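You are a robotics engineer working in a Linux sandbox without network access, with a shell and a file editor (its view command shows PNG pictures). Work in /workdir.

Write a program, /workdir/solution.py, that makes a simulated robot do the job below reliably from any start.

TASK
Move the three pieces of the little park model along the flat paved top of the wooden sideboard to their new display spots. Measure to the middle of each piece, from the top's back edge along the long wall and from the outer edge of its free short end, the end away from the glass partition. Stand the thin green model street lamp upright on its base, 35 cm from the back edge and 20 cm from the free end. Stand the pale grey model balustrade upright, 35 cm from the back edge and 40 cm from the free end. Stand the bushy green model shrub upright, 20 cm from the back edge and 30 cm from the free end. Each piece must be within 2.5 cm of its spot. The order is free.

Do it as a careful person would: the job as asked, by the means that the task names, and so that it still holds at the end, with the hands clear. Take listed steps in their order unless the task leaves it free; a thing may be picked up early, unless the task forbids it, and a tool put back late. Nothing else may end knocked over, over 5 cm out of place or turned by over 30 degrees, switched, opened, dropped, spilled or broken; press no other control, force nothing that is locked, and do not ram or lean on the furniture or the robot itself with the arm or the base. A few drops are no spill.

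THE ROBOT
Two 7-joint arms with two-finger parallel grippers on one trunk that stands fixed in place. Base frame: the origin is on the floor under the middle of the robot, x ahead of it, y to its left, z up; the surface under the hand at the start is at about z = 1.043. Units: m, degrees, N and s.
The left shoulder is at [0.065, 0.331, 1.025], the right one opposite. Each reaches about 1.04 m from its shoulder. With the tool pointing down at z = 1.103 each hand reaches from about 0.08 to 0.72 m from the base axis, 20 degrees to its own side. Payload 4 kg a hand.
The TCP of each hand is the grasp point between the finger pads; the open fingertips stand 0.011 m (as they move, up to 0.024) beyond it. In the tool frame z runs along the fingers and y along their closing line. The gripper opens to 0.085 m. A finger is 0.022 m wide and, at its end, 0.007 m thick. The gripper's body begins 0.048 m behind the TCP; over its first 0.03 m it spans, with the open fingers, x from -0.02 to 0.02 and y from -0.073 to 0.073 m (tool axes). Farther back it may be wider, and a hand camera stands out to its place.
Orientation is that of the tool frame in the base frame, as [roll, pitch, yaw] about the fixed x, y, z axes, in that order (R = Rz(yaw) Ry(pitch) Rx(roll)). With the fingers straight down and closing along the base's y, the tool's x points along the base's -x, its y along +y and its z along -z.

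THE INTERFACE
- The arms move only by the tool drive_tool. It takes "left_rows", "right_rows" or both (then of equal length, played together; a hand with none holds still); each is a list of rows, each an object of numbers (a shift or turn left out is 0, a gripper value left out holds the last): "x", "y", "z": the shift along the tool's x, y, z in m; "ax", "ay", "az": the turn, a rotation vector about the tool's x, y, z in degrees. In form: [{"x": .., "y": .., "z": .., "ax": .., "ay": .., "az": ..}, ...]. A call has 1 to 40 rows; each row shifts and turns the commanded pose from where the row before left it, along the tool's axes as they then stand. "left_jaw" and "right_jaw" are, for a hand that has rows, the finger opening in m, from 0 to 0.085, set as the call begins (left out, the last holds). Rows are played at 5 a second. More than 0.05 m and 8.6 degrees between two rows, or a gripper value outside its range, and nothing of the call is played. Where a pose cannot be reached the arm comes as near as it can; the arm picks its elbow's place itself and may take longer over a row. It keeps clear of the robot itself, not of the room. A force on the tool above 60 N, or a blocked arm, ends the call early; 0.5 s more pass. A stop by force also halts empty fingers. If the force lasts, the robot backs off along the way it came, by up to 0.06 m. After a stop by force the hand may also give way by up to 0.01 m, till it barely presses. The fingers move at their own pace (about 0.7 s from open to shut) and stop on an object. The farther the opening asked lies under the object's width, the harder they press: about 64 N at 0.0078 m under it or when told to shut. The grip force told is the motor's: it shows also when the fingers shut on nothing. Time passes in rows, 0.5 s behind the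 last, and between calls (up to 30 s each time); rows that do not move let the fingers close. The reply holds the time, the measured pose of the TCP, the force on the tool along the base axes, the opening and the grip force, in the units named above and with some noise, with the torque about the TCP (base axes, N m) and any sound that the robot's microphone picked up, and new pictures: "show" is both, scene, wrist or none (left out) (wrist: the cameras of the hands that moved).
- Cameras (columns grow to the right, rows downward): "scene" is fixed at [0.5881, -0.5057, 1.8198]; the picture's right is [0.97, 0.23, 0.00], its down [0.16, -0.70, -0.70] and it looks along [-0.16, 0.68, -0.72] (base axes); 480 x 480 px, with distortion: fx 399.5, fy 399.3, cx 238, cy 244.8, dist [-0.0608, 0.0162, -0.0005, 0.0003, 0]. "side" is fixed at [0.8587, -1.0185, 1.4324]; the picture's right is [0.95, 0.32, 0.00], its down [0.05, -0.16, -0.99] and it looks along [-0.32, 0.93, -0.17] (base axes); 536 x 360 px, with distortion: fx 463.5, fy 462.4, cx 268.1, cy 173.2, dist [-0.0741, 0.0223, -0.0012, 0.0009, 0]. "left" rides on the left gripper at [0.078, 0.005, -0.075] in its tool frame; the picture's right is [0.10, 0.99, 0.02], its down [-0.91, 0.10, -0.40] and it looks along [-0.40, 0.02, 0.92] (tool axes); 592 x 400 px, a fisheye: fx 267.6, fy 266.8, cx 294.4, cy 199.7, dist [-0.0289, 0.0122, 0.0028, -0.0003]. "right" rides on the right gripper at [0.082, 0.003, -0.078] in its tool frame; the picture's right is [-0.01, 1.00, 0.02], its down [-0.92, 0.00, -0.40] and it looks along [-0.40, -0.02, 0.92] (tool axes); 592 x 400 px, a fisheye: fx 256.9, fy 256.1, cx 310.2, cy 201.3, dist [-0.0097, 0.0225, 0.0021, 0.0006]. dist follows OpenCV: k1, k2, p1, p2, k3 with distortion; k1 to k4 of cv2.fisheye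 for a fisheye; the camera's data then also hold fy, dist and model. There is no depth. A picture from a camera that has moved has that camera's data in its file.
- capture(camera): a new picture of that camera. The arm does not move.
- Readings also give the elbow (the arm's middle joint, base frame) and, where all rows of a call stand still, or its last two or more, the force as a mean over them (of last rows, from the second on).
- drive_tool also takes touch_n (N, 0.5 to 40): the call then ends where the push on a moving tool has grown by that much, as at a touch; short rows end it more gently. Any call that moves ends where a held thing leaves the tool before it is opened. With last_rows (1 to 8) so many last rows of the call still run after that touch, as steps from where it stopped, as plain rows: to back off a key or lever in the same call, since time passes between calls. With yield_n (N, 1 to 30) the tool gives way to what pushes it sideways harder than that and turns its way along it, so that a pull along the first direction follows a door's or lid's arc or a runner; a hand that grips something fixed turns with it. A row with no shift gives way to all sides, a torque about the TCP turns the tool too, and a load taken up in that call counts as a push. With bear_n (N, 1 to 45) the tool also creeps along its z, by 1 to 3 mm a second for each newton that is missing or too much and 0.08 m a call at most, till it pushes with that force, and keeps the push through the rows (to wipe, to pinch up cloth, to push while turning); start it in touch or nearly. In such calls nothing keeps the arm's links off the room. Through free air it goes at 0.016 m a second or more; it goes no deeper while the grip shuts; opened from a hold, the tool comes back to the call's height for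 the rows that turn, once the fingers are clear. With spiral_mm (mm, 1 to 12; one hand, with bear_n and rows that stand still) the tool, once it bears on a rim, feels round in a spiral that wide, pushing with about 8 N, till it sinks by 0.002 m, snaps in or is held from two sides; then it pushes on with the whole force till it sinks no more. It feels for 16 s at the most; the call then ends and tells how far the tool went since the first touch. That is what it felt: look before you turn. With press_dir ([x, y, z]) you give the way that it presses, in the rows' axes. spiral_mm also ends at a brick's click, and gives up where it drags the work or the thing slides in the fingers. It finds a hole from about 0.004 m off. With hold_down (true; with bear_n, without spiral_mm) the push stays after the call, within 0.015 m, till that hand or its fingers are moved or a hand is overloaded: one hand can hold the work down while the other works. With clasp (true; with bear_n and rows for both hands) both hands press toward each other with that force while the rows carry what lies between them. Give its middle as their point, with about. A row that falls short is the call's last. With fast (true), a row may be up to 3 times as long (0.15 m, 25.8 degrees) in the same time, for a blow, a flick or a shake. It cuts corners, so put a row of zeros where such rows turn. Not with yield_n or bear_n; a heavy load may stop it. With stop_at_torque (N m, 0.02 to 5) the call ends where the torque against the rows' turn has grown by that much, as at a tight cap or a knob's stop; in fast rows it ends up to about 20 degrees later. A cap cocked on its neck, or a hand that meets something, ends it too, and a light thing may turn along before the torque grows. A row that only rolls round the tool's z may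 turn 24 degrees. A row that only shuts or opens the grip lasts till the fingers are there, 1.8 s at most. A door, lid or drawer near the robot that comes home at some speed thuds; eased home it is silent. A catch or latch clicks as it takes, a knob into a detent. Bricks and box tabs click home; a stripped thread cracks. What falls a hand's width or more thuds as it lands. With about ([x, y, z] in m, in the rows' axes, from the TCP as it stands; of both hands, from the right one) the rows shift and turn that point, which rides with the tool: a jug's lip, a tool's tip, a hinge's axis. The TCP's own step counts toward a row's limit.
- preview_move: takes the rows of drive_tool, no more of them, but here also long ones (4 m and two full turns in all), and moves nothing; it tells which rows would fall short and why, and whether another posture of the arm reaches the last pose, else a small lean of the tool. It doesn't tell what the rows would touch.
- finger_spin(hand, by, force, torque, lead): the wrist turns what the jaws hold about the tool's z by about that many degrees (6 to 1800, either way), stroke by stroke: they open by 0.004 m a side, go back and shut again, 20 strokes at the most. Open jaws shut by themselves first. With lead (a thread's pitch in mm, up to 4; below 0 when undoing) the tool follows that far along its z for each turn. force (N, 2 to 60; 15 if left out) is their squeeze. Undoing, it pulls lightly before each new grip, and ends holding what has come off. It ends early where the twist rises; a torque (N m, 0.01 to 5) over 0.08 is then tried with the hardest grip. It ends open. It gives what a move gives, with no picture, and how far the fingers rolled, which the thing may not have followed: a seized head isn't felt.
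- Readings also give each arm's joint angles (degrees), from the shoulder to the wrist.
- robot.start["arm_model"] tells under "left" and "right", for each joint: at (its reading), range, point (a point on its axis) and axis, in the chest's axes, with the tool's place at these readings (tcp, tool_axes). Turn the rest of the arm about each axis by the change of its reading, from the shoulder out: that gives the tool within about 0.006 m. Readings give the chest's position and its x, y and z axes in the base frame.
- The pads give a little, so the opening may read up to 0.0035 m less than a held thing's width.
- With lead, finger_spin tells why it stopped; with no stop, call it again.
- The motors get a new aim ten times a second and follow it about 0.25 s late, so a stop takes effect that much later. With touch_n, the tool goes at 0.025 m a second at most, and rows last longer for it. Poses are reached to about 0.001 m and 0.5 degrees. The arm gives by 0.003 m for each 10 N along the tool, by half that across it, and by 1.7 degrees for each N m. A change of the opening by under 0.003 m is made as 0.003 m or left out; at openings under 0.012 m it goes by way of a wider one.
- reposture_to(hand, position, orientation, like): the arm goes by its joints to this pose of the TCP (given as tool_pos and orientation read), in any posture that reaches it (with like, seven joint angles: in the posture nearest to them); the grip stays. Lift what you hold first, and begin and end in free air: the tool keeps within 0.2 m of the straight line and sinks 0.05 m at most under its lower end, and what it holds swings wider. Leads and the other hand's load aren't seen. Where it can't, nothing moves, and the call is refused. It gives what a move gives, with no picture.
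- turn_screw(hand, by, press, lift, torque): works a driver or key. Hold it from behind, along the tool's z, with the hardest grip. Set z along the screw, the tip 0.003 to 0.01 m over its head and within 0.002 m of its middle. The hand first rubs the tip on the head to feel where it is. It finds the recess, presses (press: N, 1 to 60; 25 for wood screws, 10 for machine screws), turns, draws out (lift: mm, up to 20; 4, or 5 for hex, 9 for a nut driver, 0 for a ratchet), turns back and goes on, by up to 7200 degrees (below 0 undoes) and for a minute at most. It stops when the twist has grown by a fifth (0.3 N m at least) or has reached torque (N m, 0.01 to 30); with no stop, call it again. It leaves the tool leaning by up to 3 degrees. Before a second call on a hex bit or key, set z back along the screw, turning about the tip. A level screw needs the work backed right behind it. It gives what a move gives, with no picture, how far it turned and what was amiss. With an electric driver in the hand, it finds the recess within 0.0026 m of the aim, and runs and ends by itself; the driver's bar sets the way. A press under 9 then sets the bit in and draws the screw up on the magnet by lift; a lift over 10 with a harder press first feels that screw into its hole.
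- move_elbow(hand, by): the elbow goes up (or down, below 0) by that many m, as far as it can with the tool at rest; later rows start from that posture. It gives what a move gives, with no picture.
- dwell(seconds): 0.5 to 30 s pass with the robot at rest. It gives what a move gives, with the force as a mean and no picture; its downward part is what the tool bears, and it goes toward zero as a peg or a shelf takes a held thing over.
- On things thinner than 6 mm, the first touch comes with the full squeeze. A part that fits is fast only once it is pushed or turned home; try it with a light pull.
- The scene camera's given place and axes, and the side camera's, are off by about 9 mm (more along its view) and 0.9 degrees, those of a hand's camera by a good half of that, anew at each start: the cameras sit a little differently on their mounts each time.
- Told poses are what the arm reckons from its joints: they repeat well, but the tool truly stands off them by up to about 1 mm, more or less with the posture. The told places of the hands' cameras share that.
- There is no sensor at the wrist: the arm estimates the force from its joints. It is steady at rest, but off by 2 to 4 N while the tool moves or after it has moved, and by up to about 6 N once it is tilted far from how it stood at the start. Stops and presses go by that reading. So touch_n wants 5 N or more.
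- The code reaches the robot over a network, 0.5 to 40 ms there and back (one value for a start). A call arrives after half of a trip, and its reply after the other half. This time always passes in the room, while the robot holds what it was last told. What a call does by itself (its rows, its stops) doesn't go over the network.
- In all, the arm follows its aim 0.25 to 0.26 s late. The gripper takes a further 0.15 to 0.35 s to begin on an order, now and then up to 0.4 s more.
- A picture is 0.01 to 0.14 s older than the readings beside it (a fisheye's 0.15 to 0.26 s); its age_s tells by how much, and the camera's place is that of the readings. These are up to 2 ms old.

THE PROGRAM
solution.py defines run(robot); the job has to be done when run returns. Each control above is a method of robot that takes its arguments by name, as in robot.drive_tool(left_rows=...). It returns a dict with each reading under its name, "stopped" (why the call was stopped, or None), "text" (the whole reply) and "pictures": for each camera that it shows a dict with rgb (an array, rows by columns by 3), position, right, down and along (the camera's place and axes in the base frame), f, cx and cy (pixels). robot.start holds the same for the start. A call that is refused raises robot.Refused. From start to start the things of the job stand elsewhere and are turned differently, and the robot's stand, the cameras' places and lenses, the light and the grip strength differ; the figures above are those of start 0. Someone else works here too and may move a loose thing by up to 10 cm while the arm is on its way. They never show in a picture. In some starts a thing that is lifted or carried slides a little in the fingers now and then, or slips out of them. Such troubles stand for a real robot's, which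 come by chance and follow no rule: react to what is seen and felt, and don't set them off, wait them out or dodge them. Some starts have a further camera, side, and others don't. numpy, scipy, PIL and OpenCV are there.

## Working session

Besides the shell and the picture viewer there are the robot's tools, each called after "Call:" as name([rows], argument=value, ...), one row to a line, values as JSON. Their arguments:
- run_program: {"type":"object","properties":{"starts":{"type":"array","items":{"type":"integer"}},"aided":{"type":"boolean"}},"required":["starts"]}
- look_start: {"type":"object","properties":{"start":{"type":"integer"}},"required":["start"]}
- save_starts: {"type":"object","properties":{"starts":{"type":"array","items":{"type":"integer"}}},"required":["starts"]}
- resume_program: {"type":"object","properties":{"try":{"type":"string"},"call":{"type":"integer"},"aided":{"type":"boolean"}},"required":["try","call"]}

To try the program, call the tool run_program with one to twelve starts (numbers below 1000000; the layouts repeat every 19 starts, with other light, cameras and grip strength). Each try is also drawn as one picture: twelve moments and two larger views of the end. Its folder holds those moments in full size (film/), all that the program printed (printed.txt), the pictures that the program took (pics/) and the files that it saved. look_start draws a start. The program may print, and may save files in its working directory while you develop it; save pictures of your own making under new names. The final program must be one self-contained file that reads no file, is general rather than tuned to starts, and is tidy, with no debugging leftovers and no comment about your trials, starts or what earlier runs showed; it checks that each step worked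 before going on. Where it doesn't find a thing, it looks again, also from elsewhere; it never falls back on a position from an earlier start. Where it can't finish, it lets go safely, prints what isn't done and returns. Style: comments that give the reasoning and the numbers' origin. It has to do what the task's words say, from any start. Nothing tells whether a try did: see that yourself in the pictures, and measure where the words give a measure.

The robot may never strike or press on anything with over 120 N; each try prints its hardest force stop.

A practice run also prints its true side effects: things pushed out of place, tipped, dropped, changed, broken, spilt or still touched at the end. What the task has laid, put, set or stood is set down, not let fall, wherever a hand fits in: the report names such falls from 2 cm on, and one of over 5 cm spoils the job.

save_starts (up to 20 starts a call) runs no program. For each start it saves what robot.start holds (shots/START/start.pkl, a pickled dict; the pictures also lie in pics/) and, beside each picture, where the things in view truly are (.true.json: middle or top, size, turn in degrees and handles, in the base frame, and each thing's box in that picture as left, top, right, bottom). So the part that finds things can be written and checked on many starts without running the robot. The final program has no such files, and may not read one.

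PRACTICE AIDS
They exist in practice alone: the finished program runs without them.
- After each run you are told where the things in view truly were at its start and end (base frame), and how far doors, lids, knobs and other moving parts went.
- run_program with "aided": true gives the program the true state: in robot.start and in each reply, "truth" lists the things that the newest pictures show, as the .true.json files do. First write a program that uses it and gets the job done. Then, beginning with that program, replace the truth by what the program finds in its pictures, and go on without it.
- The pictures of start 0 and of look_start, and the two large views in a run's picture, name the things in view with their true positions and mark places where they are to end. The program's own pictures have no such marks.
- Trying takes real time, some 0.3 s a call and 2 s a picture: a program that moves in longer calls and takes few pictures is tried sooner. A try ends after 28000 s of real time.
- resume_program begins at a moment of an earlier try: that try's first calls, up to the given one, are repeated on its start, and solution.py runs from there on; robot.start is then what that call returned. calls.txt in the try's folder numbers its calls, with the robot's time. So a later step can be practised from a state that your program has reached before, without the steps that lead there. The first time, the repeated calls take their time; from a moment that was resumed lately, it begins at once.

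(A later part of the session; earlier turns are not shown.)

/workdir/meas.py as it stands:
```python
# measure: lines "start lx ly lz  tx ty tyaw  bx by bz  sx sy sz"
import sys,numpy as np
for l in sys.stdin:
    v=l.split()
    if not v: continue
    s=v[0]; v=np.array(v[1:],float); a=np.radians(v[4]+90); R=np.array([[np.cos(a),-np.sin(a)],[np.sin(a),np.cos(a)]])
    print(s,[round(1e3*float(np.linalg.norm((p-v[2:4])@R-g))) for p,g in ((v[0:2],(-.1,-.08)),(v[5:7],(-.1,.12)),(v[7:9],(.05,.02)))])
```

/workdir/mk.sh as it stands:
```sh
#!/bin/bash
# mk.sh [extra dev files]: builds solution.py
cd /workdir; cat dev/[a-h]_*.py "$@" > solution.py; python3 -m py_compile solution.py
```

View /workdir/runs/016_start116/film.png

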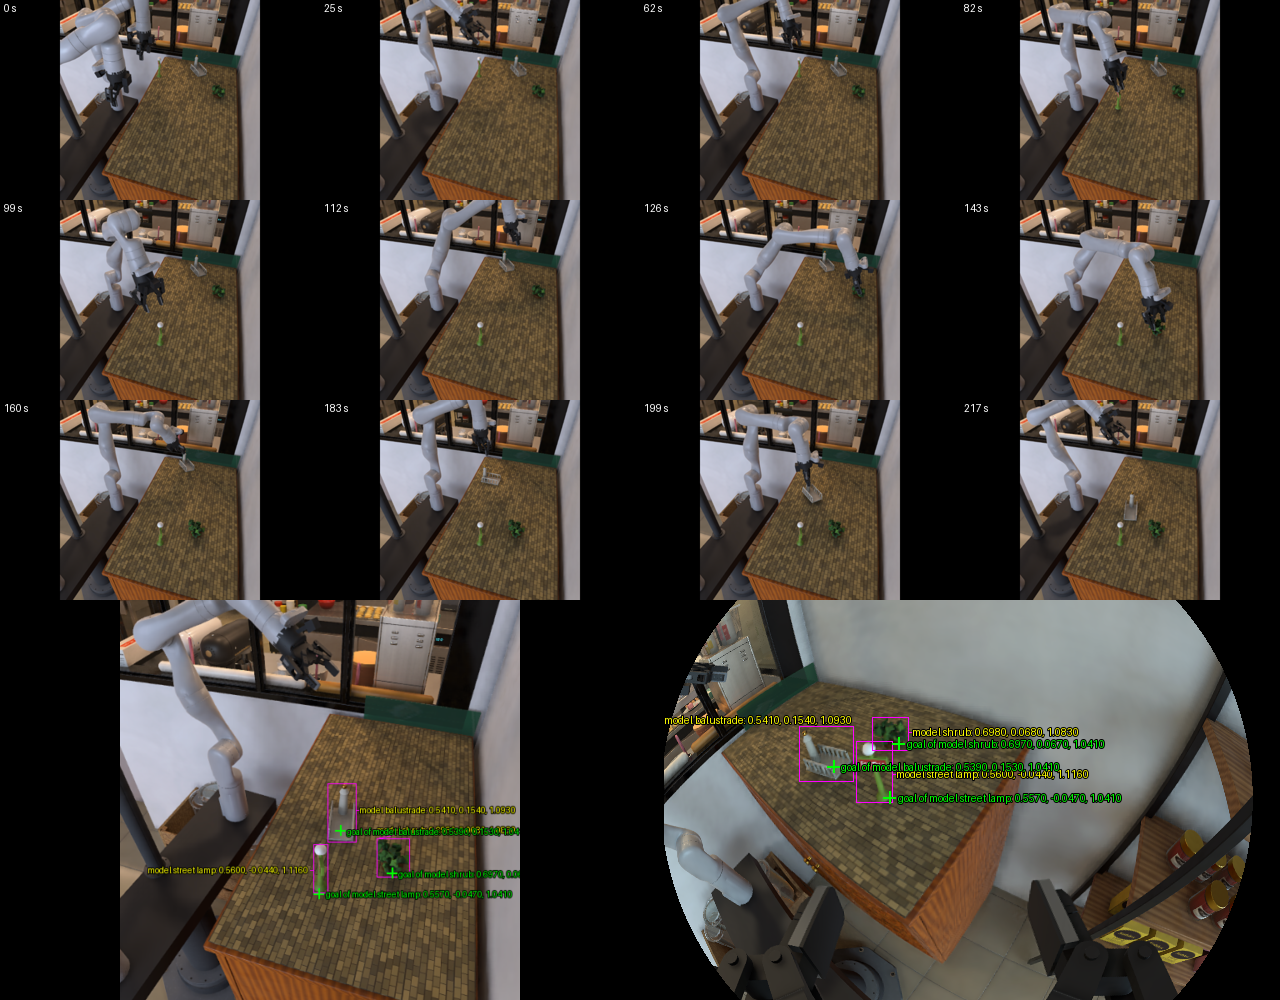

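View /workdir/runs/016_start114/film.png

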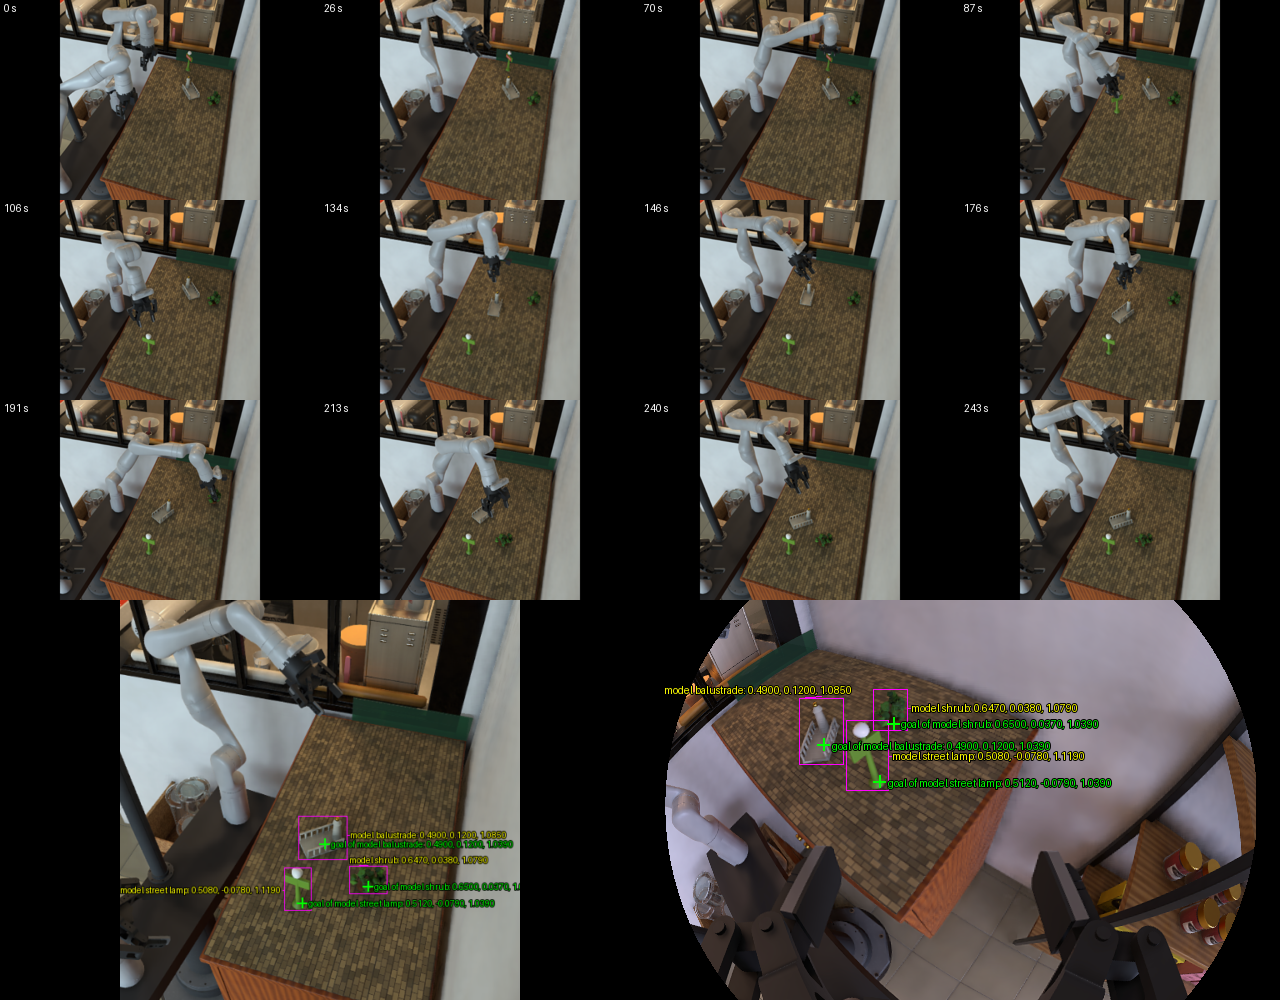

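```bash
cd /workdir && sed -i 's/\btrial\b/option/g' dev/d_pieces.py && ./mk.sh && grep -n "option = varied" -A3 solution.py
```

```text
598:        option = varied(values)
599-        oddness = (((option.scale - 1) / 0.08) ** 4).sum()  # sizes differ by some percent only
600-        return 10 * oddness * len(shots) - sum(shot.judge(option)[0] for shot in shots)
601-
```

Call:
run_program(starts=[2018,2019,2020,2021,2022,2023,2032,2024,2025,2026,2027,2028])

```text
start 2018: the program ran to its end; ended at 189 s after 165 calls; force stops 0; side effects: none; picture: runs/017_start2018/film.png
truly, at the start (base frame, m): model street lamp middle [0.524, 0.191, 1.117], turned -55.0 degrees; sideboard top top [0.604, 0.01, 1.038], turned -85.0 degrees; model balustrade middle [0.669, 0.612, 1.085], turned -54.0 degrees; model shrub middle [0.688, 0.268, 1.077], turned -123.0 degrees
truly, at the end (base frame, m): model street lamp middle [0.511, -0.076, 1.117], turned -74.0 degrees; sideboard top top [0.604, 0.01, 1.038], turned -85.0 degrees; model balustrade middle [0.495, 0.123, 1.085], turned -165.0 degrees; model shrub middle [0.655, 0.035, 1.077], turned -134.0 degrees
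Planning anew: the shrub is not where it was
Done: the lamp stands 35.0 cm from the back edge and 20.0 cm from the free end.
Done: the balustrade stands 35.0 cm from the back edge and 39.9 cm from the free end.
Done: the shrub stands 20.0 cm from the back edge and 30.0 cm from the free end.

start 2019: the program ran to its end; ended at 197 s after 161 calls; force stops 0; side effects: none; picture: runs/017_start2019/film.png
truly, at the start (base frame, m): model street lamp middle [0.501, 0.407, 1.11], turned -63.0 degrees; sideboard top top [0.594, -0.057, 1.036], turned -90.0 degrees; model balustrade middle [0.518, 0.539, 1.083], turned -67.0 degrees; model shrub middle [0.77, 0.302, 1.071], turned -59.0 degrees; rolling pin middle [0.455, 0.712, 1.095], turned 0.0 degrees
truly, at the end (base frame, m): model street lamp middle [0.494, -0.132, 1.11], turned -73.0 degrees; sideboard top top [0.594, -0.057, 1.036], turned -90.0 degrees; model balustrade middle [0.497, 0.067, 1.083], turned 180.0 degrees; model shrub middle [0.647, -0.037, 1.071], turned -104.0 degrees
Done: the lamp stands 35.1 cm from the back edge and 20.1 cm from the free end.
Done: the balustrade stands 35.0 cm from the back edge and 40.1 cm from the free end.
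Done: the shrub stands 20.0 cm from the back edge and 29.9 cm from the free end.

start 2020: the program ran to its end; ended at 209 s after 182 calls; force stops 0; side effects: none; picture: runs/017_start2020/film.png
truly, at the start (base frame, m): model street lamp middle [0.614, 0.587, 1.114], turned -57.0 degrees; sideboard top top [0.692, -0.029, 1.034], turned -89.0 degrees; model balustrade middle [0.749, 0.365, 1.078], turned -36.0 degrees; model shrub middle [0.766, 0.59, 1.069], turned -78.0 degrees
truly, at the end (base frame, m): model street lamp middle [0.593, -0.107, 1.114], turned 176.0 degrees; sideboard top top [0.692, -0.029, 1.034], turned -89.0 degrees; model balustrade middle [0.591, 0.091, 1.078], turned -90.0 degrees; model shrub middle [0.742, -0.008, 1.069], turned -149.0 degrees
Planning anew: the shrub is not where it was
Done: the lamp stands 34.9 cm from the back edge and 20.2 cm from the free end.
Done: the balustrade stands 35.0 cm from the back edge and 40.0 cm from the free end.
Done: the shrub stands 20.0 cm from the back edge and 30.0 cm from the free end.

start 2021: the program ran to its end; ended at 216 s after 191 calls; force stops 0; side effects: none; picture: runs/017_start2021/film.png
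truly, at the start (base frame, m): model street lamp middle [0.616, 0.498, 1.119], turned -68.0 degrees; sideboard top top [0.694, -0.031, 1.044], turned -91.0 degrees; model balustrade middle [0.712, 0.395, 1.089], turned -68.0 degrees; model shrub middle [0.574, 0.353, 1.082], turned 153.0 degrees
truly, at the end (base frame, m): model street lamp middle [0.593, -0.105, 1.119], turned 168.0 degrees; sideboard top top [0.694, -0.031, 1.044], turned -91.0 degrees; model balustrade middle [0.597, 0.092, 1.089], turned -105.0 degrees; model shrub middle [0.744, -0.013, 1.082], turned 152.0 degrees
Planning anew: the shrub has slid in the fingers
Done: the lamp stands 34.9 cm from the back edge and 20.3 cm from the free end.
Done: the balustrade stands 35.0 cm from the back edge and 40.0 cm from the free end.
Done: the shrub stands 20.0 cm from the back edge and 29.9 cm from the free end.

start 2022: the program ran to its end; ended at 183 s after 160 calls; force stops 0; side effects: none; picture: runs/017_start2022/film.png
truly, at the start (base frame, m): model street lamp middle [0.641, 0.473, 1.112], turned -49.0 degrees; sideboard top top [0.707, -0.035, 1.036], turned -87.0 degrees; model balustrade middle [0.522, 0.528, 1.08], turned -33.0 degrees; model shrub middle [0.747, 0.448, 1.071], turned 153.0 degrees
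truly, at the end (base frame, m): model street lamp middle [0.611, -0.117, 1.112], turned -76.0 degrees; sideboard top top [0.707, -0.035, 1.036], turned -87.0 degrees; model balustrade middle [0.599, 0.081, 1.08], turned -105.0 degrees; model shrub middle [0.754, -0.013, 1.071], turned 151.0 degrees
Done: the lamp stands 34.9 cm from the back edge and 20.1 cm from the free end.
Done: the balustrade stands 35.0 cm from the back edge and 39.9 cm from the free end.
Done: the shrub stands 20.1 cm from the back edge and 29.9 cm from the free end.

start 2023: the program ran to its end; ended at 186 s after 160 calls; force stops 0; side effects: none; picture: runs/017_start2023/film.png
truly, at the start (base frame, m): model street lamp middle [0.53, 0.165, 1.12], turned -56.0 degrees; sideboard top top [0.706, -0.122, 1.044], turned -96.0 degrees; model balustrade middle [0.659, 0.336, 1.088], turned -75.0 degrees; model shrub middle [0.958, 0.449, 1.078], turned -146.0 degrees
truly, at the end (base frame, m): model street lamp middle [0.597, -0.19, 1.12], turned -70.0 degrees; sideboard top top [0.706, -0.122, 1.044], turned -96.0 degrees; model balustrade middle [0.618, 0.009, 1.088], turned -120.0 degrees; model shrub middle [0.758, -0.108, 1.078], turned -179.0 degrees
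Done: the lamp stands 35.1 cm from the back edge and 20.0 cm from the free end.
Done: the balustrade stands 35.1 cm from the back edge and 40.0 cm from the free end.
Done: the shrub stands 20.0 cm from the back edge and 30.0 cm from the free end.

start 2032: the program ran to its end; ended at 204 s after 169 calls; force stops 0; side effects: none; picture: runs/017_start2032/film.png
truly, at the start (base frame, m): model street lamp middle [0.595, 0.438, 1.118], turned -53.0 degrees; sideboard top top [0.668, -0.086, 1.046], turned -93.0 degrees; model balustrade middle [0.619, 0.203, 1.09], turned -69.0 degrees; model shrub middle [0.791, 0.548, 1.079], turned 155.0 degrees
truly, at the end (base frame, m): model street lamp middle [0.565, -0.156, 1.118], turned -73.0 degrees; sideboard top top [0.668, -0.086, 1.046], turned -93.0 degrees; model balustrade middle [0.578, 0.043, 1.09], turned -105.0 degrees; model shrub middle [0.721, -0.068, 1.079], turned 0.0 degrees
Done: the lamp stands 35.0 cm from the back edge and 20.1 cm from the free end.
Done: the balustrade stands 35.0 cm from the back edge and 40.0 cm from the free end.
Done: the shrub stands 19.9 cm from the back edge and 29.9 cm from the free end.

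start 2024: the program ran to its end; ended at 194 s after 160 calls; force stops 0; side effects: none; picture: runs/017_start2024/film.png
truly, at the start (base frame, m): model street lamp middle [0.555, 0.233, 1.123], turned -59.0 degrees; sideboard top top [0.667, -0.008, 1.054], turned -88.0 degrees; model balustrade middle [0.459, 0.596, 1.101], turned -44.0 degrees; model shrub middle [0.643, 0.466, 1.089], turned 41.0 degrees
truly, at the end (base frame, m): model street lamp middle [0.57, -0.088, 1.123], turned -55.0 degrees; sideboard top top [0.667, -0.008, 1.054], turned -88.0 degrees; model balustrade middle [0.561, 0.107, 1.101], turned -150.0 degrees; model shrub middle [0.716, 0.015, 1.089], turned -29.0 degrees
Done: the lamp stands 34.9 cm from the back edge and 20.3 cm from the free end.
Done: the balustrade stands 35.1 cm from the back edge and 39.8 cm from the free end.
Done: the shrub stands 20.0 cm from the back edge and 30.0 cm from the free end.

start 2025: the program ran to its end; ended at 227 s after 194 calls; force stops 0; side effects: none; picture: runs/017_start2025/film.png
truly, at the start (base frame, m): model street lamp middle [0.437, 0.233, 1.115], turned -82.0 degrees; sideboard top top [0.663, -0.088, 1.04], turned -93.0 degrees; model balustrade middle [0.603, 0.366, 1.087], turned -46.0 degrees; model shrub middle [0.443, 0.541, 1.076], turned 21.0 degrees
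truly, at the end (base frame, m): model street lamp middle [0.559, -0.158, 1.115], turned -73.0 degrees; sideboard top top [0.663, -0.088, 1.04], turned -93.0 degrees; model balustrade middle [0.571, 0.038, 1.087], turned -90.0 degrees; model shrub middle [0.715, -0.069, 1.076], turned -45.0 degrees
Planning anew: the balustrade has slid in the fingers
Done: the lamp stands 34.9 cm from the back edge and 20.2 cm from the free end.
Done: the balustrade stands 35.0 cm from the back edge and 39.9 cm from the free end.
Done: the shrub stands 19.9 cm from the back edge and 30.0 cm from the free end.

start 2026: the program ran to its end; ended at 202 s after 169 calls; force stops 0; side effects: none; picture: runs/017_start2026/film.png
truly, at the start (base frame, m): model street lamp middle [0.515, 0.55, 1.121], turned -38.0 degrees; sideboard top top [0.742, -0.003, 1.049], turned -83.0 degrees; model balustrade middle [0.612, 0.426, 1.091], turned -53.0 degrees; model shrub middle [0.769, 0.63, 1.086], turned -65.0 degrees
truly, at the end (base frame, m): model street lamp middle [0.651, -0.087, 1.121], turned -70.0 degrees; sideboard top top [0.742, -0.003, 1.049], turned -83.0 degrees; model balustrade middle [0.629, 0.109, 1.091], turned -105.0 degrees; model shrub middle [0.789, 0.024, 1.086], turned -148.0 degrees
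Done: the lamp stands 35.0 cm from the back edge and 20.4 cm from the free end.
Done: the balustrade stands 34.8 cm from the back edge and 40.0 cm from the free end.
Done: the shrub stands 20.0 cm from the back edge and 30.0 cm from the free end.

start 2027: the program ran to its end; ended at 218 s after 184 calls; force stops 0; side effects: none; picture: runs/017_start2027/film.png
truly, at the start (base frame, m): model street lamp middle [0.59, 0.22, 1.128], turned -77.0 degrees; sideboard top top [0.692, -0.133, 1.052], turned -94.0 degrees; model balustrade middle [0.723, 0.306, 1.096], turned -40.0 degrees; model shrub middle [0.533, 0.476, 1.09], turned 59.0 degrees
truly, at the end (base frame, m): model street lamp middle [0.587, -0.204, 1.128], turned -70.0 degrees; sideboard top top [0.692, -0.133, 1.052], turned -94.0 degrees; model balustrade middle [0.6, -0.005, 1.096], turned -105.0 degrees; model shrub middle [0.742, -0.114, 1.09], turned 31.0 degrees; rolling pin middle [0.596, 0.643, 1.114], turned -4.0 degrees
Planning anew: the shrub is not where it was
Done: the lamp stands 35.0 cm from the back edge and 20.2 cm from the free end.
Done: the balustrade stands 35.0 cm from the back edge and 39.9 cm from the free end.
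Done: the shrub stands 20.1 cm from the back edge and 29.9 cm from the free end.

start 2028: the program ran to its end; ended at 194 s after 165 calls; force stops 0; side effects: none; picture: runs/017_start2028/film.png
truly, at the start (base frame, m): model street lamp middle [0.542, 0.617, 1.127], turned -61.0 degrees; sideboard top top [0.721, 0.014, 1.052], turned -89.0 degrees; model balustrade middle [0.608, 0.306, 1.096], turned -46.0 degrees; model shrub middle [0.852, 0.508, 1.088], turned -93.0 degrees; rolling pin middle [-0.047, 0.764, 1.113], turned 1.0 degrees; silicone spatula middle [0.258, 0.951, 1.03], turned -62.0 degrees; rolling pin middle [0.558, 0.778, 1.113], turned 1.0 degrees; utensil beaker middle [0.251, 0.947, 0.968], turned -22.0 degrees; silicone spatula middle [0.506, 0.874, 1.041], turned -13.0 degrees
truly, at the end (base frame, m): model street lamp middle [0.62, -0.066, 1.127], turned 179.0 degrees; sideboard top top [0.721, 0.014, 1.052], turned -89.0 degrees; model balustrade middle [0.617, 0.135, 1.096], turned -90.0 degrees; model shrub middle [0.769, 0.037, 1.088], turned -135.0 degrees
Done: the lamp stands 35.1 cm from the back edge and 19.9 cm from the free end.
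Done: the balustrade stands 34.9 cm from the back edge and 40.1 cm from the free end.
Done: the shrub stands 20.0 cm from the back edge and 30.0 cm from the free end.
```

```bash
cd /workdir && python3 meas.py <<'E'
2018 .511 -.076 .604 .01 -85 .495 .123 .655 .035
2019 .494 -.132 .594 -.057 -90 .497 .067 .647 -.037
2020 .593 -.107 .692 -.029 -89 .591 .091 .742 -.008
2021 .593 -.105 .694 -.031 -91 .597 .092 .744 -.013
2022 .611 -.117 .707 -.035 -87 .599 .081 .754 -.013
2023 .597 -.19 .706 -.122 -96 .618 .009 .758 -.108
2032 .565 -.156 .668 -.086 -93 .578 .043 .721 -.068
2024 .57 -.088 .667 -.008 -88 .561 .107 .716 .015
2025 .559 -.158 .663 -.088 -93 .571 .038 .715 -.069
2026 .651 -.087 .742 -.003 -83 .629 .109 .789 .024
2027 .587 -.204 .692 -.133 -94 .6 -.005 .742 -.114
2028 .62 -.066 .721 .014 -89 .617 .135 .769 .037
E
python3 -c "print([(s,s%19) for s in [380015,380016,380017,380019,380020,380021,380022,570001,570005,570012,570015,570018]])"
```

```text
2018 [2, 2, 3]
2019 [5, 5, 3]
2020 [4, 2, 0]
2021 [4, 2, 1]
2022 [3, 2, 2]
2023 [2, 2, 1]
2032 [5, 5, 2]
2024 [3, 2, 1]
2025 [5, 2, 2]
2026 [8, 5, 1]
2027 [2, 1, 3]
2028 [3, 3, 3]
[(380015, 15), (380016, 16), (380017, 17), (380019, 0), (380020, 1), (380021, 2), (380022, 3), (570001, 1), (570005, 5), (570012, 12), (570015, 15), (570018, 18)]
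```

Call:
run_program(starts=[380015,380016,380017,380019,380020,380021,380022,570001,570005,570012,570015,570018])

```text
start 380015: the program ran to its end; ended at 186 s after 166 calls; force stops 0; side effects: none; picture: runs/018_start380015/film.png
truly, at the start (base frame, m): model street lamp middle [0.459, 0.283, 1.117], turned -77.0 degrees; sideboard top top [0.648, -0.122, 1.047], turned -94.0 degrees; model balustrade middle [0.576, 0.471, 1.089], turned -67.0 degrees; model shrub middle [0.799, 0.472, 1.082], turned -11.0 degrees
truly, at the end (base frame, m): model street lamp middle [0.542, -0.192, 1.118], turned -80.0 degrees; sideboard top top [0.648, -0.122, 1.047], turned -94.0 degrees; model balustrade middle [0.556, 0.009, 1.089], turned -134.0 degrees; model shrub middle [0.702, -0.104, 1.082], turned -89.0 degrees; rolling pin middle [0.555, 0.654, 1.109], turned -4.0 degrees
Done: the lamp stands 35.1 cm from the back edge and 19.9 cm from the free end.
Done: the balustrade stands 35.1 cm from the back edge and 40.0 cm from the free end.
Done: the shrub stands 20.0 cm from the back edge and 29.8 cm from the free end.

start 380016: the program ran to its end; ended at 168 s after 154 calls; force stops 0; side effects: none; picture: runs/018_start380016/film.png
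truly, at the start (base frame, m): model street lamp middle [0.481, 0.227, 1.121], turned -67.0 degrees; sideboard top top [0.654, -0.117, 1.045], turned -96.0 degrees; model balustrade middle [0.611, 0.325, 1.093], turned -75.0 degrees; model shrub middle [0.877, 0.226, 1.081], turned -114.0 degrees
truly, at the end (base frame, m): model street lamp middle [0.548, -0.183, 1.121], turned -73.0 degrees; sideboard top top [0.654, -0.117, 1.045], turned -96.0 degrees; model balustrade middle [0.567, 0.014, 1.093], turned -120.0 degrees; model shrub middle [0.706, -0.102, 1.081], turned -150.0 degrees; rolling pin middle [0.585, 0.662, 1.105], turned -6.0 degrees
Done: the lamp stands 34.9 cm from the back edge and 20.3 cm from the free end.
Done: the balustrade stands 34.9 cm from the back edge and 40.0 cm from the free end.
Done: the shrub stands 20.0 cm from the back edge and 30.1 cm from the free end.

start 380017: the program ran to its end; ended at 291 s after 273 calls; force stops 0; side effects: none; picture: runs/018_start380017/film.png
truly, at the start (base frame, m): model street lamp middle [0.795, 0.588, 1.119], turned -54.0 degrees; sideboard top top [0.715, 0.006, 1.042], turned -85.0 degrees; model balustrade middle [0.46, 0.54, 1.087], turned -50.0 degrees; model shrub middle [0.807, 0.397, 1.08], turned -143.0 degrees
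truly, at the end (base frame, m): model street lamp middle [0.623, -0.081, 1.119], turned -151.0 degrees; sideboard top top [0.715, 0.006, 1.042], turned -85.0 degrees; model balustrade middle [0.604, 0.117, 1.087], turned -75.0 degrees; model shrub middle [0.763, 0.029, 1.08], turned -134.0 degrees
Planning anew: the left hand did not arrive: stopped in row 9 (left hand): the held thing left the tool; the commanded pose is now the measured one
Planning anew: the left hand did not arrive: stopped in row 11 (left hand): the held thing left the tool; the commanded pose is now the measured one
Planning anew: the left hand did not arrive: stopped in row 10 (left hand): the held thing left the tool; the commanded pose is now the measured one
Planning anew: the left arm can't follow the route
Planning anew: the left hand did not arrive: stopped in row 4 (left hand): the held thing left the tool; the commanded pose is now the measured one
Planning anew: the left arm can't follow the route
Planning anew: the left arm can't follow the route
Done: the lamp stands 34.8 cm from the back edge and 20.0 cm from the free end.
Done: the balustrade stands 35.0 cm from the back edge and 39.9 cm from the free end.
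Done: the shrub stands 20.1 cm from the back edge and 29.9 cm from the free end.

start 380019: the program ran to its end; ended at 181 s after 156 calls; force stops 0; side effects: none; picture: runs/018_start380019/film.png
truly, at the start (base frame, m): model street lamp middle [0.488, 0.598, 1.119], turned -39.0 degrees; sideboard top top [0.602, 0.012, 1.043], turned -84.0 degrees; model balustrade middle [0.569, 0.4, 1.085], turned -47.0 degrees; model shrub middle [0.718, 0.368, 1.079], turned -157.0 degrees
truly, at the end (base frame, m): model street lamp middle [0.512, -0.076, 1.119], turned -75.0 degrees; sideboard top top [0.602, 0.012, 1.043], turned -84.0 degrees; model balustrade middle [0.491, 0.122, 1.085], turned -105.0 degrees; model shrub middle [0.648, 0.037, 1.079], turned 152.0 degrees
Done: the lamp stands 35.0 cm from the back edge and 20.2 cm from the free end.
Done: the balustrade stands 34.9 cm from the back edge and 40.1 cm from the free end.
Done: the shrub stands 20.1 cm from the back edge and 30.1 cm from the free end.

start 380020: the program ran to its end; ended at 209 s after 179 calls; force stops 0; side effects: none; picture: runs/018_start380020/film.png
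truly, at the start (base frame, m): model street lamp middle [0.52, 0.267, 1.117], turned -64.0 degrees; sideboard top top [0.657, -0.054, 1.044], turned -88.0 degrees; model balustrade middle [0.606, 0.536, 1.087], turned -59.0 degrees; model shrub middle [0.844, 0.499, 1.08], turned -123.0 degrees; rolling pin middle [0.487, 0.709, 1.105], turned 2.0 degrees
truly, at the end (base frame, m): model street lamp middle [0.56, -0.133, 1.117], turned -75.0 degrees; sideboard top top [0.657, -0.054, 1.044], turned -88.0 degrees; model balustrade middle [0.553, 0.066, 1.087], turned -150.0 degrees; model shrub middle [0.707, -0.03, 1.08], turned 151.0 degrees
Planning anew: the shrub is not where it was
Done: the lamp stands 35.1 cm from the back edge and 20.1 cm from the free end.
Done: the balustrade stands 35.1 cm from the back edge and 40.0 cm from the free end.
Done: the shrub stands 20.0 cm from the back edge and 30.0 cm from the free end.

start 380021: the program ran to its end; ended at 246 s after 253 calls; force stops 0; side effects: none; picture: runs/018_start380021/film.png
truly, at the start (base frame, m): model street lamp middle [0.361, 0.434, 1.116], turned -58.0 degrees; sideboard top top [0.65, 0.043, 1.045], turned -85.0 degrees; model balustrade middle [0.587, 0.587, 1.093], turned -48.0 degrees; model shrub middle [0.751, 0.384, 1.083], turned 79.0 degrees
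truly, at the end (base frame, m): model street lamp middle [0.559, -0.042, 1.116], turned -55.0 degrees; sideboard top top [0.65, 0.043, 1.045], turned -85.0 degrees; model balustrade middle [0.543, 0.154, 1.093], turned -90.0 degrees; model shrub middle [0.699, 0.067, 1.083], turned 77.0 degrees
Planning anew: the balustrade is not where it was
Planning anew: the left hand did not arrive: stopped in row 4 (left hand): the held thing left the tool; the commanded pose is now the measured one
Planning anew: the balustrade has slid in the fingers
Planning anew: the shrub has slid in the fingers
Done: the lamp stands 35.1 cm from the back edge and 20.3 cm from the free end.
Done: the balustrade stands 34.9 cm from the back edge and 40.0 cm from the free end.
Done: the shrub stands 20.0 cm from the back edge and 29.9 cm from the free end.

start 380022: the program ran to its end; ended at 239 s after 227 calls; force stops 0; side effects: none; picture: runs/018_start380022/film.png
truly, at the start (base frame, m): model street lamp middle [0.489, 0.503, 1.106], turned -63.0 degrees; sideboard top top [0.68, -0.138, 1.034], turned -95.0 degrees; model balustrade middle [0.532, 0.278, 1.079], turned -55.0 degrees; model shrub middle [0.908, 0.361, 1.069], turned 146.0 degrees
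truly, at the end (base frame, m): model street lamp middle [0.573, -0.204, 1.106], turned 165.0 degrees; sideboard top top [0.68, -0.138, 1.034], turned -95.0 degrees; model balustrade middle [0.591, -0.007, 1.079], turned -59.0 degrees; model shrub middle [0.732, -0.124, 1.069], turned 150.0 degrees
Planning anew: the balustrade has left the fingers
Planning anew: the shrub has slid in the fingers
Done: the lamp stands 35.0 cm from the back edge and 20.3 cm from the free end.
Done: the balustrade stands 35.2 cm from the back edge and 40.0 cm from the free end.
Done: the shrub stands 19.8 cm from the back edge and 29.9 cm from the free end.

start 570001: the program ran to its end; ended at 183 s after 163 calls; force stops 0; side effects: none; picture: runs/018_start570001/film.png
truly, at the start (base frame, m): model street lamp middle [0.52, 0.267, 1.117], turned -64.0 degrees; sideboard top top [0.657, -0.054, 1.044], turned -88.0 degrees; model balustrade middle [0.606, 0.536, 1.087], turned -59.0 degrees; model shrub middle [0.844, 0.499, 1.08], turned -123.0 degrees; rolling pin middle [0.487, 0.709, 1.105], turned 2.0 degrees
truly, at the end (base frame, m): model street lamp middle [0.561, -0.134, 1.117], turned -73.0 degrees; sideboard top top [0.657, -0.054, 1.044], turned -88.0 degrees; model balustrade middle [0.555, 0.063, 1.087], turned -150.0 degrees; model shrub middle [0.709, -0.032, 1.08], turned -165.0 degrees
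Done: the lamp stands 34.9 cm from the back edge and 20.2 cm from the free end.
Done: the balustrade stands 34.9 cm from the back edge and 39.9 cm from the free end.
Done: the shrub stands 19.9 cm from the back edge and 30.0 cm from the free end.

start 570005: the program ran to its end; ended at 228 s after 204 calls; force stops 0; side effects: none; picture: runs/018_start570005/film.png
truly, at the start (base frame, m): model street lamp middle [0.501, 0.407, 1.11], turned -63.0 degrees; sideboard top top [0.594, -0.057, 1.036], turned -90.0 degrees; model balustrade middle [0.518, 0.539, 1.083], turned -67.0 degrees; model shrub middle [0.77, 0.302, 1.071], turned -59.0 degrees
truly, at the end (base frame, m): model street lamp middle [0.497, -0.13, 1.11], turned -73.0 degrees; sideboard top top [0.594, -0.057, 1.036], turned -90.0 degrees; model balustrade middle [0.497, 0.066, 1.083], turned -120.0 degrees; model shrub middle [0.647, -0.037, 1.071], turned -105.0 degrees
Planning anew: the shrub is not where it was
Planning anew: the balustrade has slid in the fingers
Done: the lamp stands 34.8 cm from the back edge and 20.5 cm from the free end.
Done: the balustrade stands 34.9 cm from the back edge and 40.1 cm from the free end.
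Done: the shrub stands 20.0 cm from the back edge and 30.0 cm from the free end.

start 570012: the program ran to its end; ended at 218 s after 172 calls; force stops 0; side effects: none; picture: runs/018_start570012/film.png
truly, at the start (base frame, m): model street lamp middle [0.515, 0.55, 1.121], turned -38.0 degrees; sideboard top top [0.742, -0.003, 1.049], turned -83.0 degrees; model balustrade middle [0.612, 0.426, 1.091], turned -53.0 degrees; model shrub middle [0.769, 0.63, 1.086], turned -65.0 degrees
truly, at the end (base frame, m): model street lamp middle [0.653, -0.092, 1.121], turned -73.0 degrees; sideboard top top [0.742, -0.003, 1.049], turned -83.0 degrees; model balustrade middle [0.63, 0.107, 1.091], turned -105.0 degrees; model shrub middle [0.79, 0.023, 1.086], turned -149.0 degrees
Done: the lamp stands 35.1 cm from the back edge and 20.2 cm from the free end.
Done: the balustrade stands 35.0 cm from the back edge and 40.1 cm from the free end.
Done: the shrub stands 20.1 cm from the back edge and 30.0 cm from the free end.

start 570015: the program ran to its end; ended at 249 s after 234 calls; force stops 0; side effects: none; picture: runs/018_start570015/film.png
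truly, at the start (base frame, m): model street lamp middle [0.459, 0.283, 1.117], turned -77.0 degrees; sideboard top top [0.648, -0.122, 1.047], turned -94.0 degrees; model balustrade middle [0.576, 0.471, 1.089], turned -67.0 degrees; model shrub middle [0.799, 0.472, 1.082], turned -11.0 degrees
truly, at the end (base frame, m): model street lamp middle [0.543, -0.19, 1.117], turned -163.0 degrees; sideboard top top [0.648, -0.122, 1.047], turned -94.0 degrees; model balustrade middle [0.556, 0.005, 1.089], turned -135.0 degrees; model shrub middle [0.701, -0.106, 1.082], turned -28.0 degrees; rolling pin middle [0.555, 0.654, 1.109], turned -4.0 degrees
Planning anew: the lamp has slid in the fingers
Planning anew: the shrub is not where it was
Planning anew: the left hand did not arrive: stopped in row 13 (left hand): the held thing left the tool; the commanded pose is now the measured one
Done: the lamp stands 35.1 cm from the back edge and 20.2 cm from the free end.
Done: the balustrade stands 35.1 cm from the back edge and 39.8 cm from the free end.
Done: the shrub stands 19.9 cm from the back edge and 29.9 cm from the free end.

start 570018: the program ran to its end; ended at 201 s after 167 calls; force stops 0; side effects: none; picture: runs/018_start570018/film.png
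truly, at the start (base frame, m): model street lamp middle [0.595, 0.438, 1.118], turned -53.0 degrees; sideboard top top [0.668, -0.086, 1.046], turned -93.0 degrees; model balustrade middle [0.619, 0.203, 1.09], turned -69.0 degrees; model shrub middle [0.791, 0.548, 1.079], turned 155.0 degrees
truly, at the end (base frame, m): model street lamp middle [0.564, -0.156, 1.118], turned -75.0 degrees; sideboard top top [0.668, -0.086, 1.046], turned -93.0 degrees; model balustrade middle [0.578, 0.041, 1.09], turned -105.0 degrees; model shrub middle [0.719, -0.068, 1.079], turned -1.0 degrees
Done: the lamp stands 35.0 cm from the back edge and 20.2 cm from the free end.
Done: the balustrade stands 34.9 cm from the back edge and 39.9 cm from the free end.
Done: the shrub stands 20.0 cm from the back edge and 30.0 cm from the free end.
```

```bash
cd /workdir && python3 meas.py <<'E'
380015 .542 -.192 .648 -.122 -94 .556 .009 .702 -.104
380016 .548 -.183 .654 -.117 -96 .567 .014 .706 -.102
380017 .623 -.081 .715 .006 -85 .604 .117 .763 .029
380019 .512 -.076 .602 .012 -84 .491 .122 .648 .037
380020 .56 -.133 .657 -.054 -88 .553 .066 .707 -.03
380021 .559 -.042 .65 .043 -85 .543 .154 .699 .067
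380022 .573 -.204 .68 -.138 -95 .591 -.007 .732 -.124
570001 .561 -.134 .657 -.054 -88 .555 .063 .709 -.032
570005 .497 -.13 .594 -.057 -90 .497 .066 .647 -.037
570012 .653 -.092 .742 -.003 -83 .63 .107 .79 .023
570015 .543 -.19 .648 -.122 -94 .556 .005 .701 -.106
570018 .564 -.156 .668 -.086 -93 .578 .041 .719 -.068
E
awk '{printf "%s:%s%s ", $1,$2,substr($4,1,1)}' runs/018_start380017/calls.txt; ls runs/018_start380017/pics | head -8
```

```text
380015 [3, 4, 3]
380016 [4, 1, 0]
380017 [2, 1, 1]
380019 [2, 1, 2]
380020 [4, 4, 2]
380021 [4, 3, 1]
380022 [5, 3, 2]
570001 [4, 2, 3]
570005 [8, 4, 3]
570012 [3, 4, 1]
570015 [5, 1, 2]
570018 [5, 4, 1]
1:10.7r 2:11.7d 3:20.7r 4:21.6d 5:21.7p 6:23.6d 7:23.7c 8:23.7p 9:26.0d 10:26.0c 11:26.1p 12:28.4d 13:28.4c 14:28.5p 15:31.2d 16:31.3p 17:32.4d 18:32.4c 19:32.5p 20:35.0d 21:35.0c 22:35.1p 23:37.8d 24:37.9c 25:37.9p 26:39.9d 27:39.9c 28:40.0c 29:60.7p 30:63.0d 31:63.0p 32:63.1c 33:63.1c 34:63.2c 35:65.1d 36:65.1c 37:65.2c 38:65.2c 39:69.5d 40:69.6c 41:69.6c 42:69.7c 43:71.0d 44:71.7d 45:73.0d 46:73.1c 47:73.1c 48:73.2c 49:77.8d 50:77.9c 51:77.9c 52:78.0c 53:80.5d 54:81.4d 55:83.5d 56:84.7d 57:84.7c 58:84.8c 59:84.8c 60:89.8p 61:92.1d 62:92.2p 63:92.2c 64:92.2c 65:92.3c 66:93.6d 67:93.6c 68:93.7c 69:93.7c 70:98.0d 71:98.0c 72:98.1c 73:98.2c 74:100.4d 75:101.7d 76:101.7c 77:101.8c 78:101.9c 79:104.5d 80:105.7d 81:107.8d 82:108.7d 83:108.8c 84:108.8c 85:108.9c 86:113.6p 87:116.8d 88:116.9p 89:116.9c 90:117.0c 91:117.0c 92:118.7d 93:118.7c 94:118.8c 95:118.9c 96:122.9d 97:123.0c 98:123.0c 99:123.1c 100:125.1d 101:126.2d 102:126.2c 103:126.3c 104:126.4c 105:130.9d 106:130.9c 107:131.0c 108:131.1c 109:135.7d 110:135.7c 111:135.8c 112:135.8c 113:140.3d 114:140.4c 115:140.4c 116:140.5c 117:145.1d 118:145.1c 119:145.1c 120:145.2c 121:146.7d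 122:146.8c 123:146.8c 124:146.9c 125:148.1d 126:151.0d 127:152.4d 128:154.5d 129:155.6d 130:155.7c 131:155.7c 132:155.8c 133:157.8p 134:161.0d 135:161.0p 136:161.1c 137:161.1c 138:161.2c 139:163.3d 140:163.3c 141:163.4c 142:163.4c 143:167.5d 144:167.6c 145:167.6c 146:167.7c 147:169.7d 148:170.8d 149:172.2d 150:172.2c 151:172.3c 152:172.3c 153:177.0d 154:177.1c 155:177.1c 156:177.2c 157:179.9d 158:181.3d 159:183.4d 160:184.7d 161:184.8c 162:184.8c 163:184.9c 164:189.3p 165:191.2d 166:191.2p 167:191.3c 168:191.3c 169:191.4c 170:193.3d 171:193.3c 172:193.4c 173:193.4c 174:197.7d 175:197.7c 176:197.8c 177:197.9c 178:199.8d 179:201.0d 180:202.3d 181:202.3c 182:202.4c 183:202.5c 184:205.4d 185:205.4c 186:205.5c 187:205.6c 188:206.8d 189:209.8d 190:211.1d 191:213.2d 192:214.6d 193:214.6c 194:214.7c 195:214.8c 196:215.7p 197:218.1d 198:218.1p 199:219.0p 200:221.5d 201:221.6p 202:221.6c 203:221.7c 204:221.7c 205:225.9d 206:225.9c 207:226.0c 208:226.1c 209:230.2d 210:230.2c 211:230.3c 212:230.4c 213:232.1d 214:233.2d 215:234.7d 216:236.8d 217:238.2d 218:238.2c 219:238.3c 220:238.3c 221:239.3p 222:241.2d 223:241.2p 224:242.0p 225:243.5d 226:243.6p 227:244.4p 228:247.0d 229:247.0p 230:247.0c 231:247.1c 232:247.2c 233:251.4d 234:251.4c 235:251.5c 236:251.5c 237:257.5d 238:257.5c 239:257.6c 240:257.6c 241:258.9d 242:259.7d 243:261.0d 244:261.1c 245:261.1c 246:261.2c 247:266.1d 248:266.1c 249:266.2c 250:266.3c 251:271.1d 252:271.2c 253:271.2c 254:271.3c 255:274.4d 256:274.4c 257:274.5c 258:274.5c 259:276.0d 260:279.1d 261:280.5d 262:282.6d 263:284.1d 264:284.2c 265:284.2c 266:284.3c 267:286.4p 268:289.8d 269:289.9c 270:289.9c 271:290.0c 272:290.4p 273:291.3d 000_left.json
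000_left.png
000_right.json
000_right.png
000_scene.json
000_scene.png
000_side.json
000_side.png
```

View /workdir/runs/018_start380017/film.png

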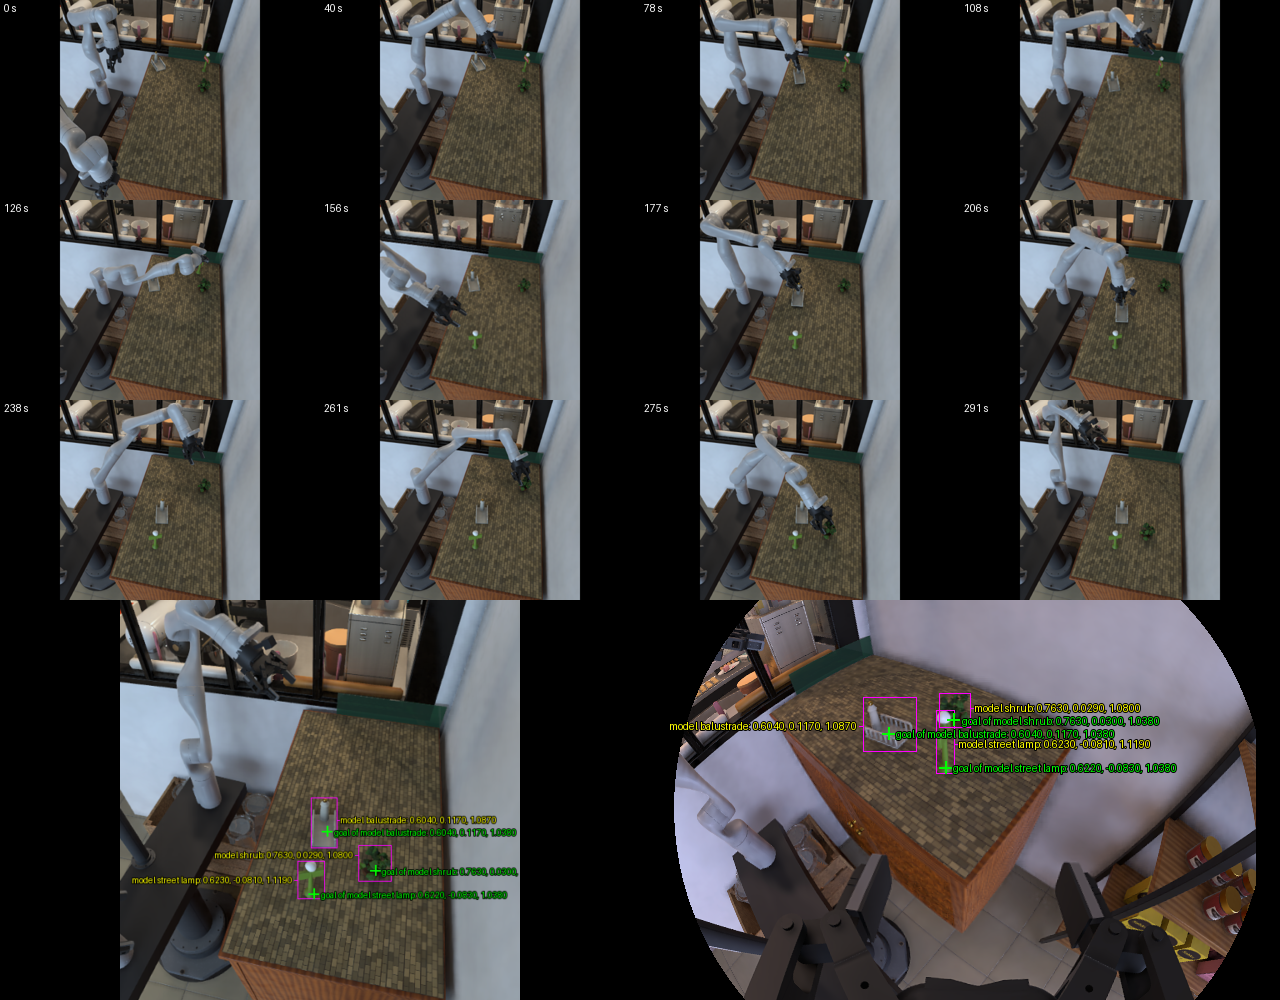

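```bash
cd /workdir && ls runs/018_start380017/film; ls runs/018_start380017/pics | grep png | tr '\n' ' ' | cut -c1-1500; cat runs/018_start380017/pics/$(ls runs/018_start380017/pics | grep json | sed -n 40p) | head -c 900
```

```text
00_0s.png
01_40s.png
02_78s.png
03_108s.png
04_126s.png
05_156s.png
06_177s.png
07_206s.png
08_238s.png
09_261s.png
10_275s.png
11_291s.png
000_left.png 000_right.png 000_scene.png 000_side.png 009_right.png 013_right.png 016_right.png 022_left.png 025_left.png 029_left.png 032_left.png 033_scene.png 038_left.png 039_right.png 040_scene.png 042_left.png 043_right.png 044_scene.png 046_left.png 047_right.png 048_scene.png 052_left.png 053_right.png 054_scene.png 056_left.png 057_right.png 058_scene.png 064_left.png 065_right.png 066_scene.png 071_left.png 072_right.png 073_scene.png 075_left.png 076_right.png 077_scene.png 079_left.png 080_right.png 081_scene.png 084_left.png 085_right.png 086_scene.png 092_left.png 093_right.png 094_scene.png 099_left.png 100_right.png 101_scene.png 103_left.png 104_right.png 105_scene.png 107_left.png 108_right.png 109_scene.png 112_left.png 113_right.png 114_scene.png 116_left.png 117_right.png 118_scene.png 120_left.png 121_right.png 122_scene.png 124_left.png 125_right.png 126_scene.png 128_left.png 129_right.png 130_scene.png 132_left.png 133_right.png 134_scene.png 141_left.png 142_right.png 143_scene.png 147_left.png 148_right.png 149_scene.png 151_left.png 152_right.png 153_scene.png 155_left.png 156_right.png 157_scene.png 161_left.png 162_right.png 163_scene.png 165_left.png 166_right.png 167_scene.png 172_left.png 173_right.png 174_scene.png 178_left.png 179_right.png 180_scene.png 182_left.png 183_right.png 184_scene.png 186_left.png 187_right.png 188_scene.png 192_left.png 193_right.png 194_scene.png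 196_left.png 197_right.png 198_scene.png 204_left.png 205_right.png
{"position": [0.7712, 0.5801, 1.312], "right": [0.1111, -0.9926, 0.0509], "down": [-0.8705, -0.1219, -0.4769], "along": [0.4796, 0.0087, -0.8775], "f": 270.0, "cx": 286.5, "cy": 192.9, "fy": 269.2, "dist": [0.0226, 0.0093, 0.001, -0.0003], "model": "fisheye", "age_s": 0.212}
```

```bash
cd /workdir/runs/018_start380017/pics && python3 - <<'E'
import cv2,numpy as np
ks=[101,109,114,118,122,126,130,143]
rows=[np.hstack([cv2.resize(cv2.imread(f'{k:03d}_scene.png')[:360],(400,300)) for k in ks[i:i+4]]) for i in (0,4)]
rows+=[np.hstack([cv2.resize(cv2.imread(f'{k-1:03d}_right.png')[:300,:400],(400,300)) for k in ks[i:i+4]]) for i in (0,4)]
cv2.imwrite('/workdir/v/elbow.png',np.vstack(rows))
E
```

```text
(no output)
```

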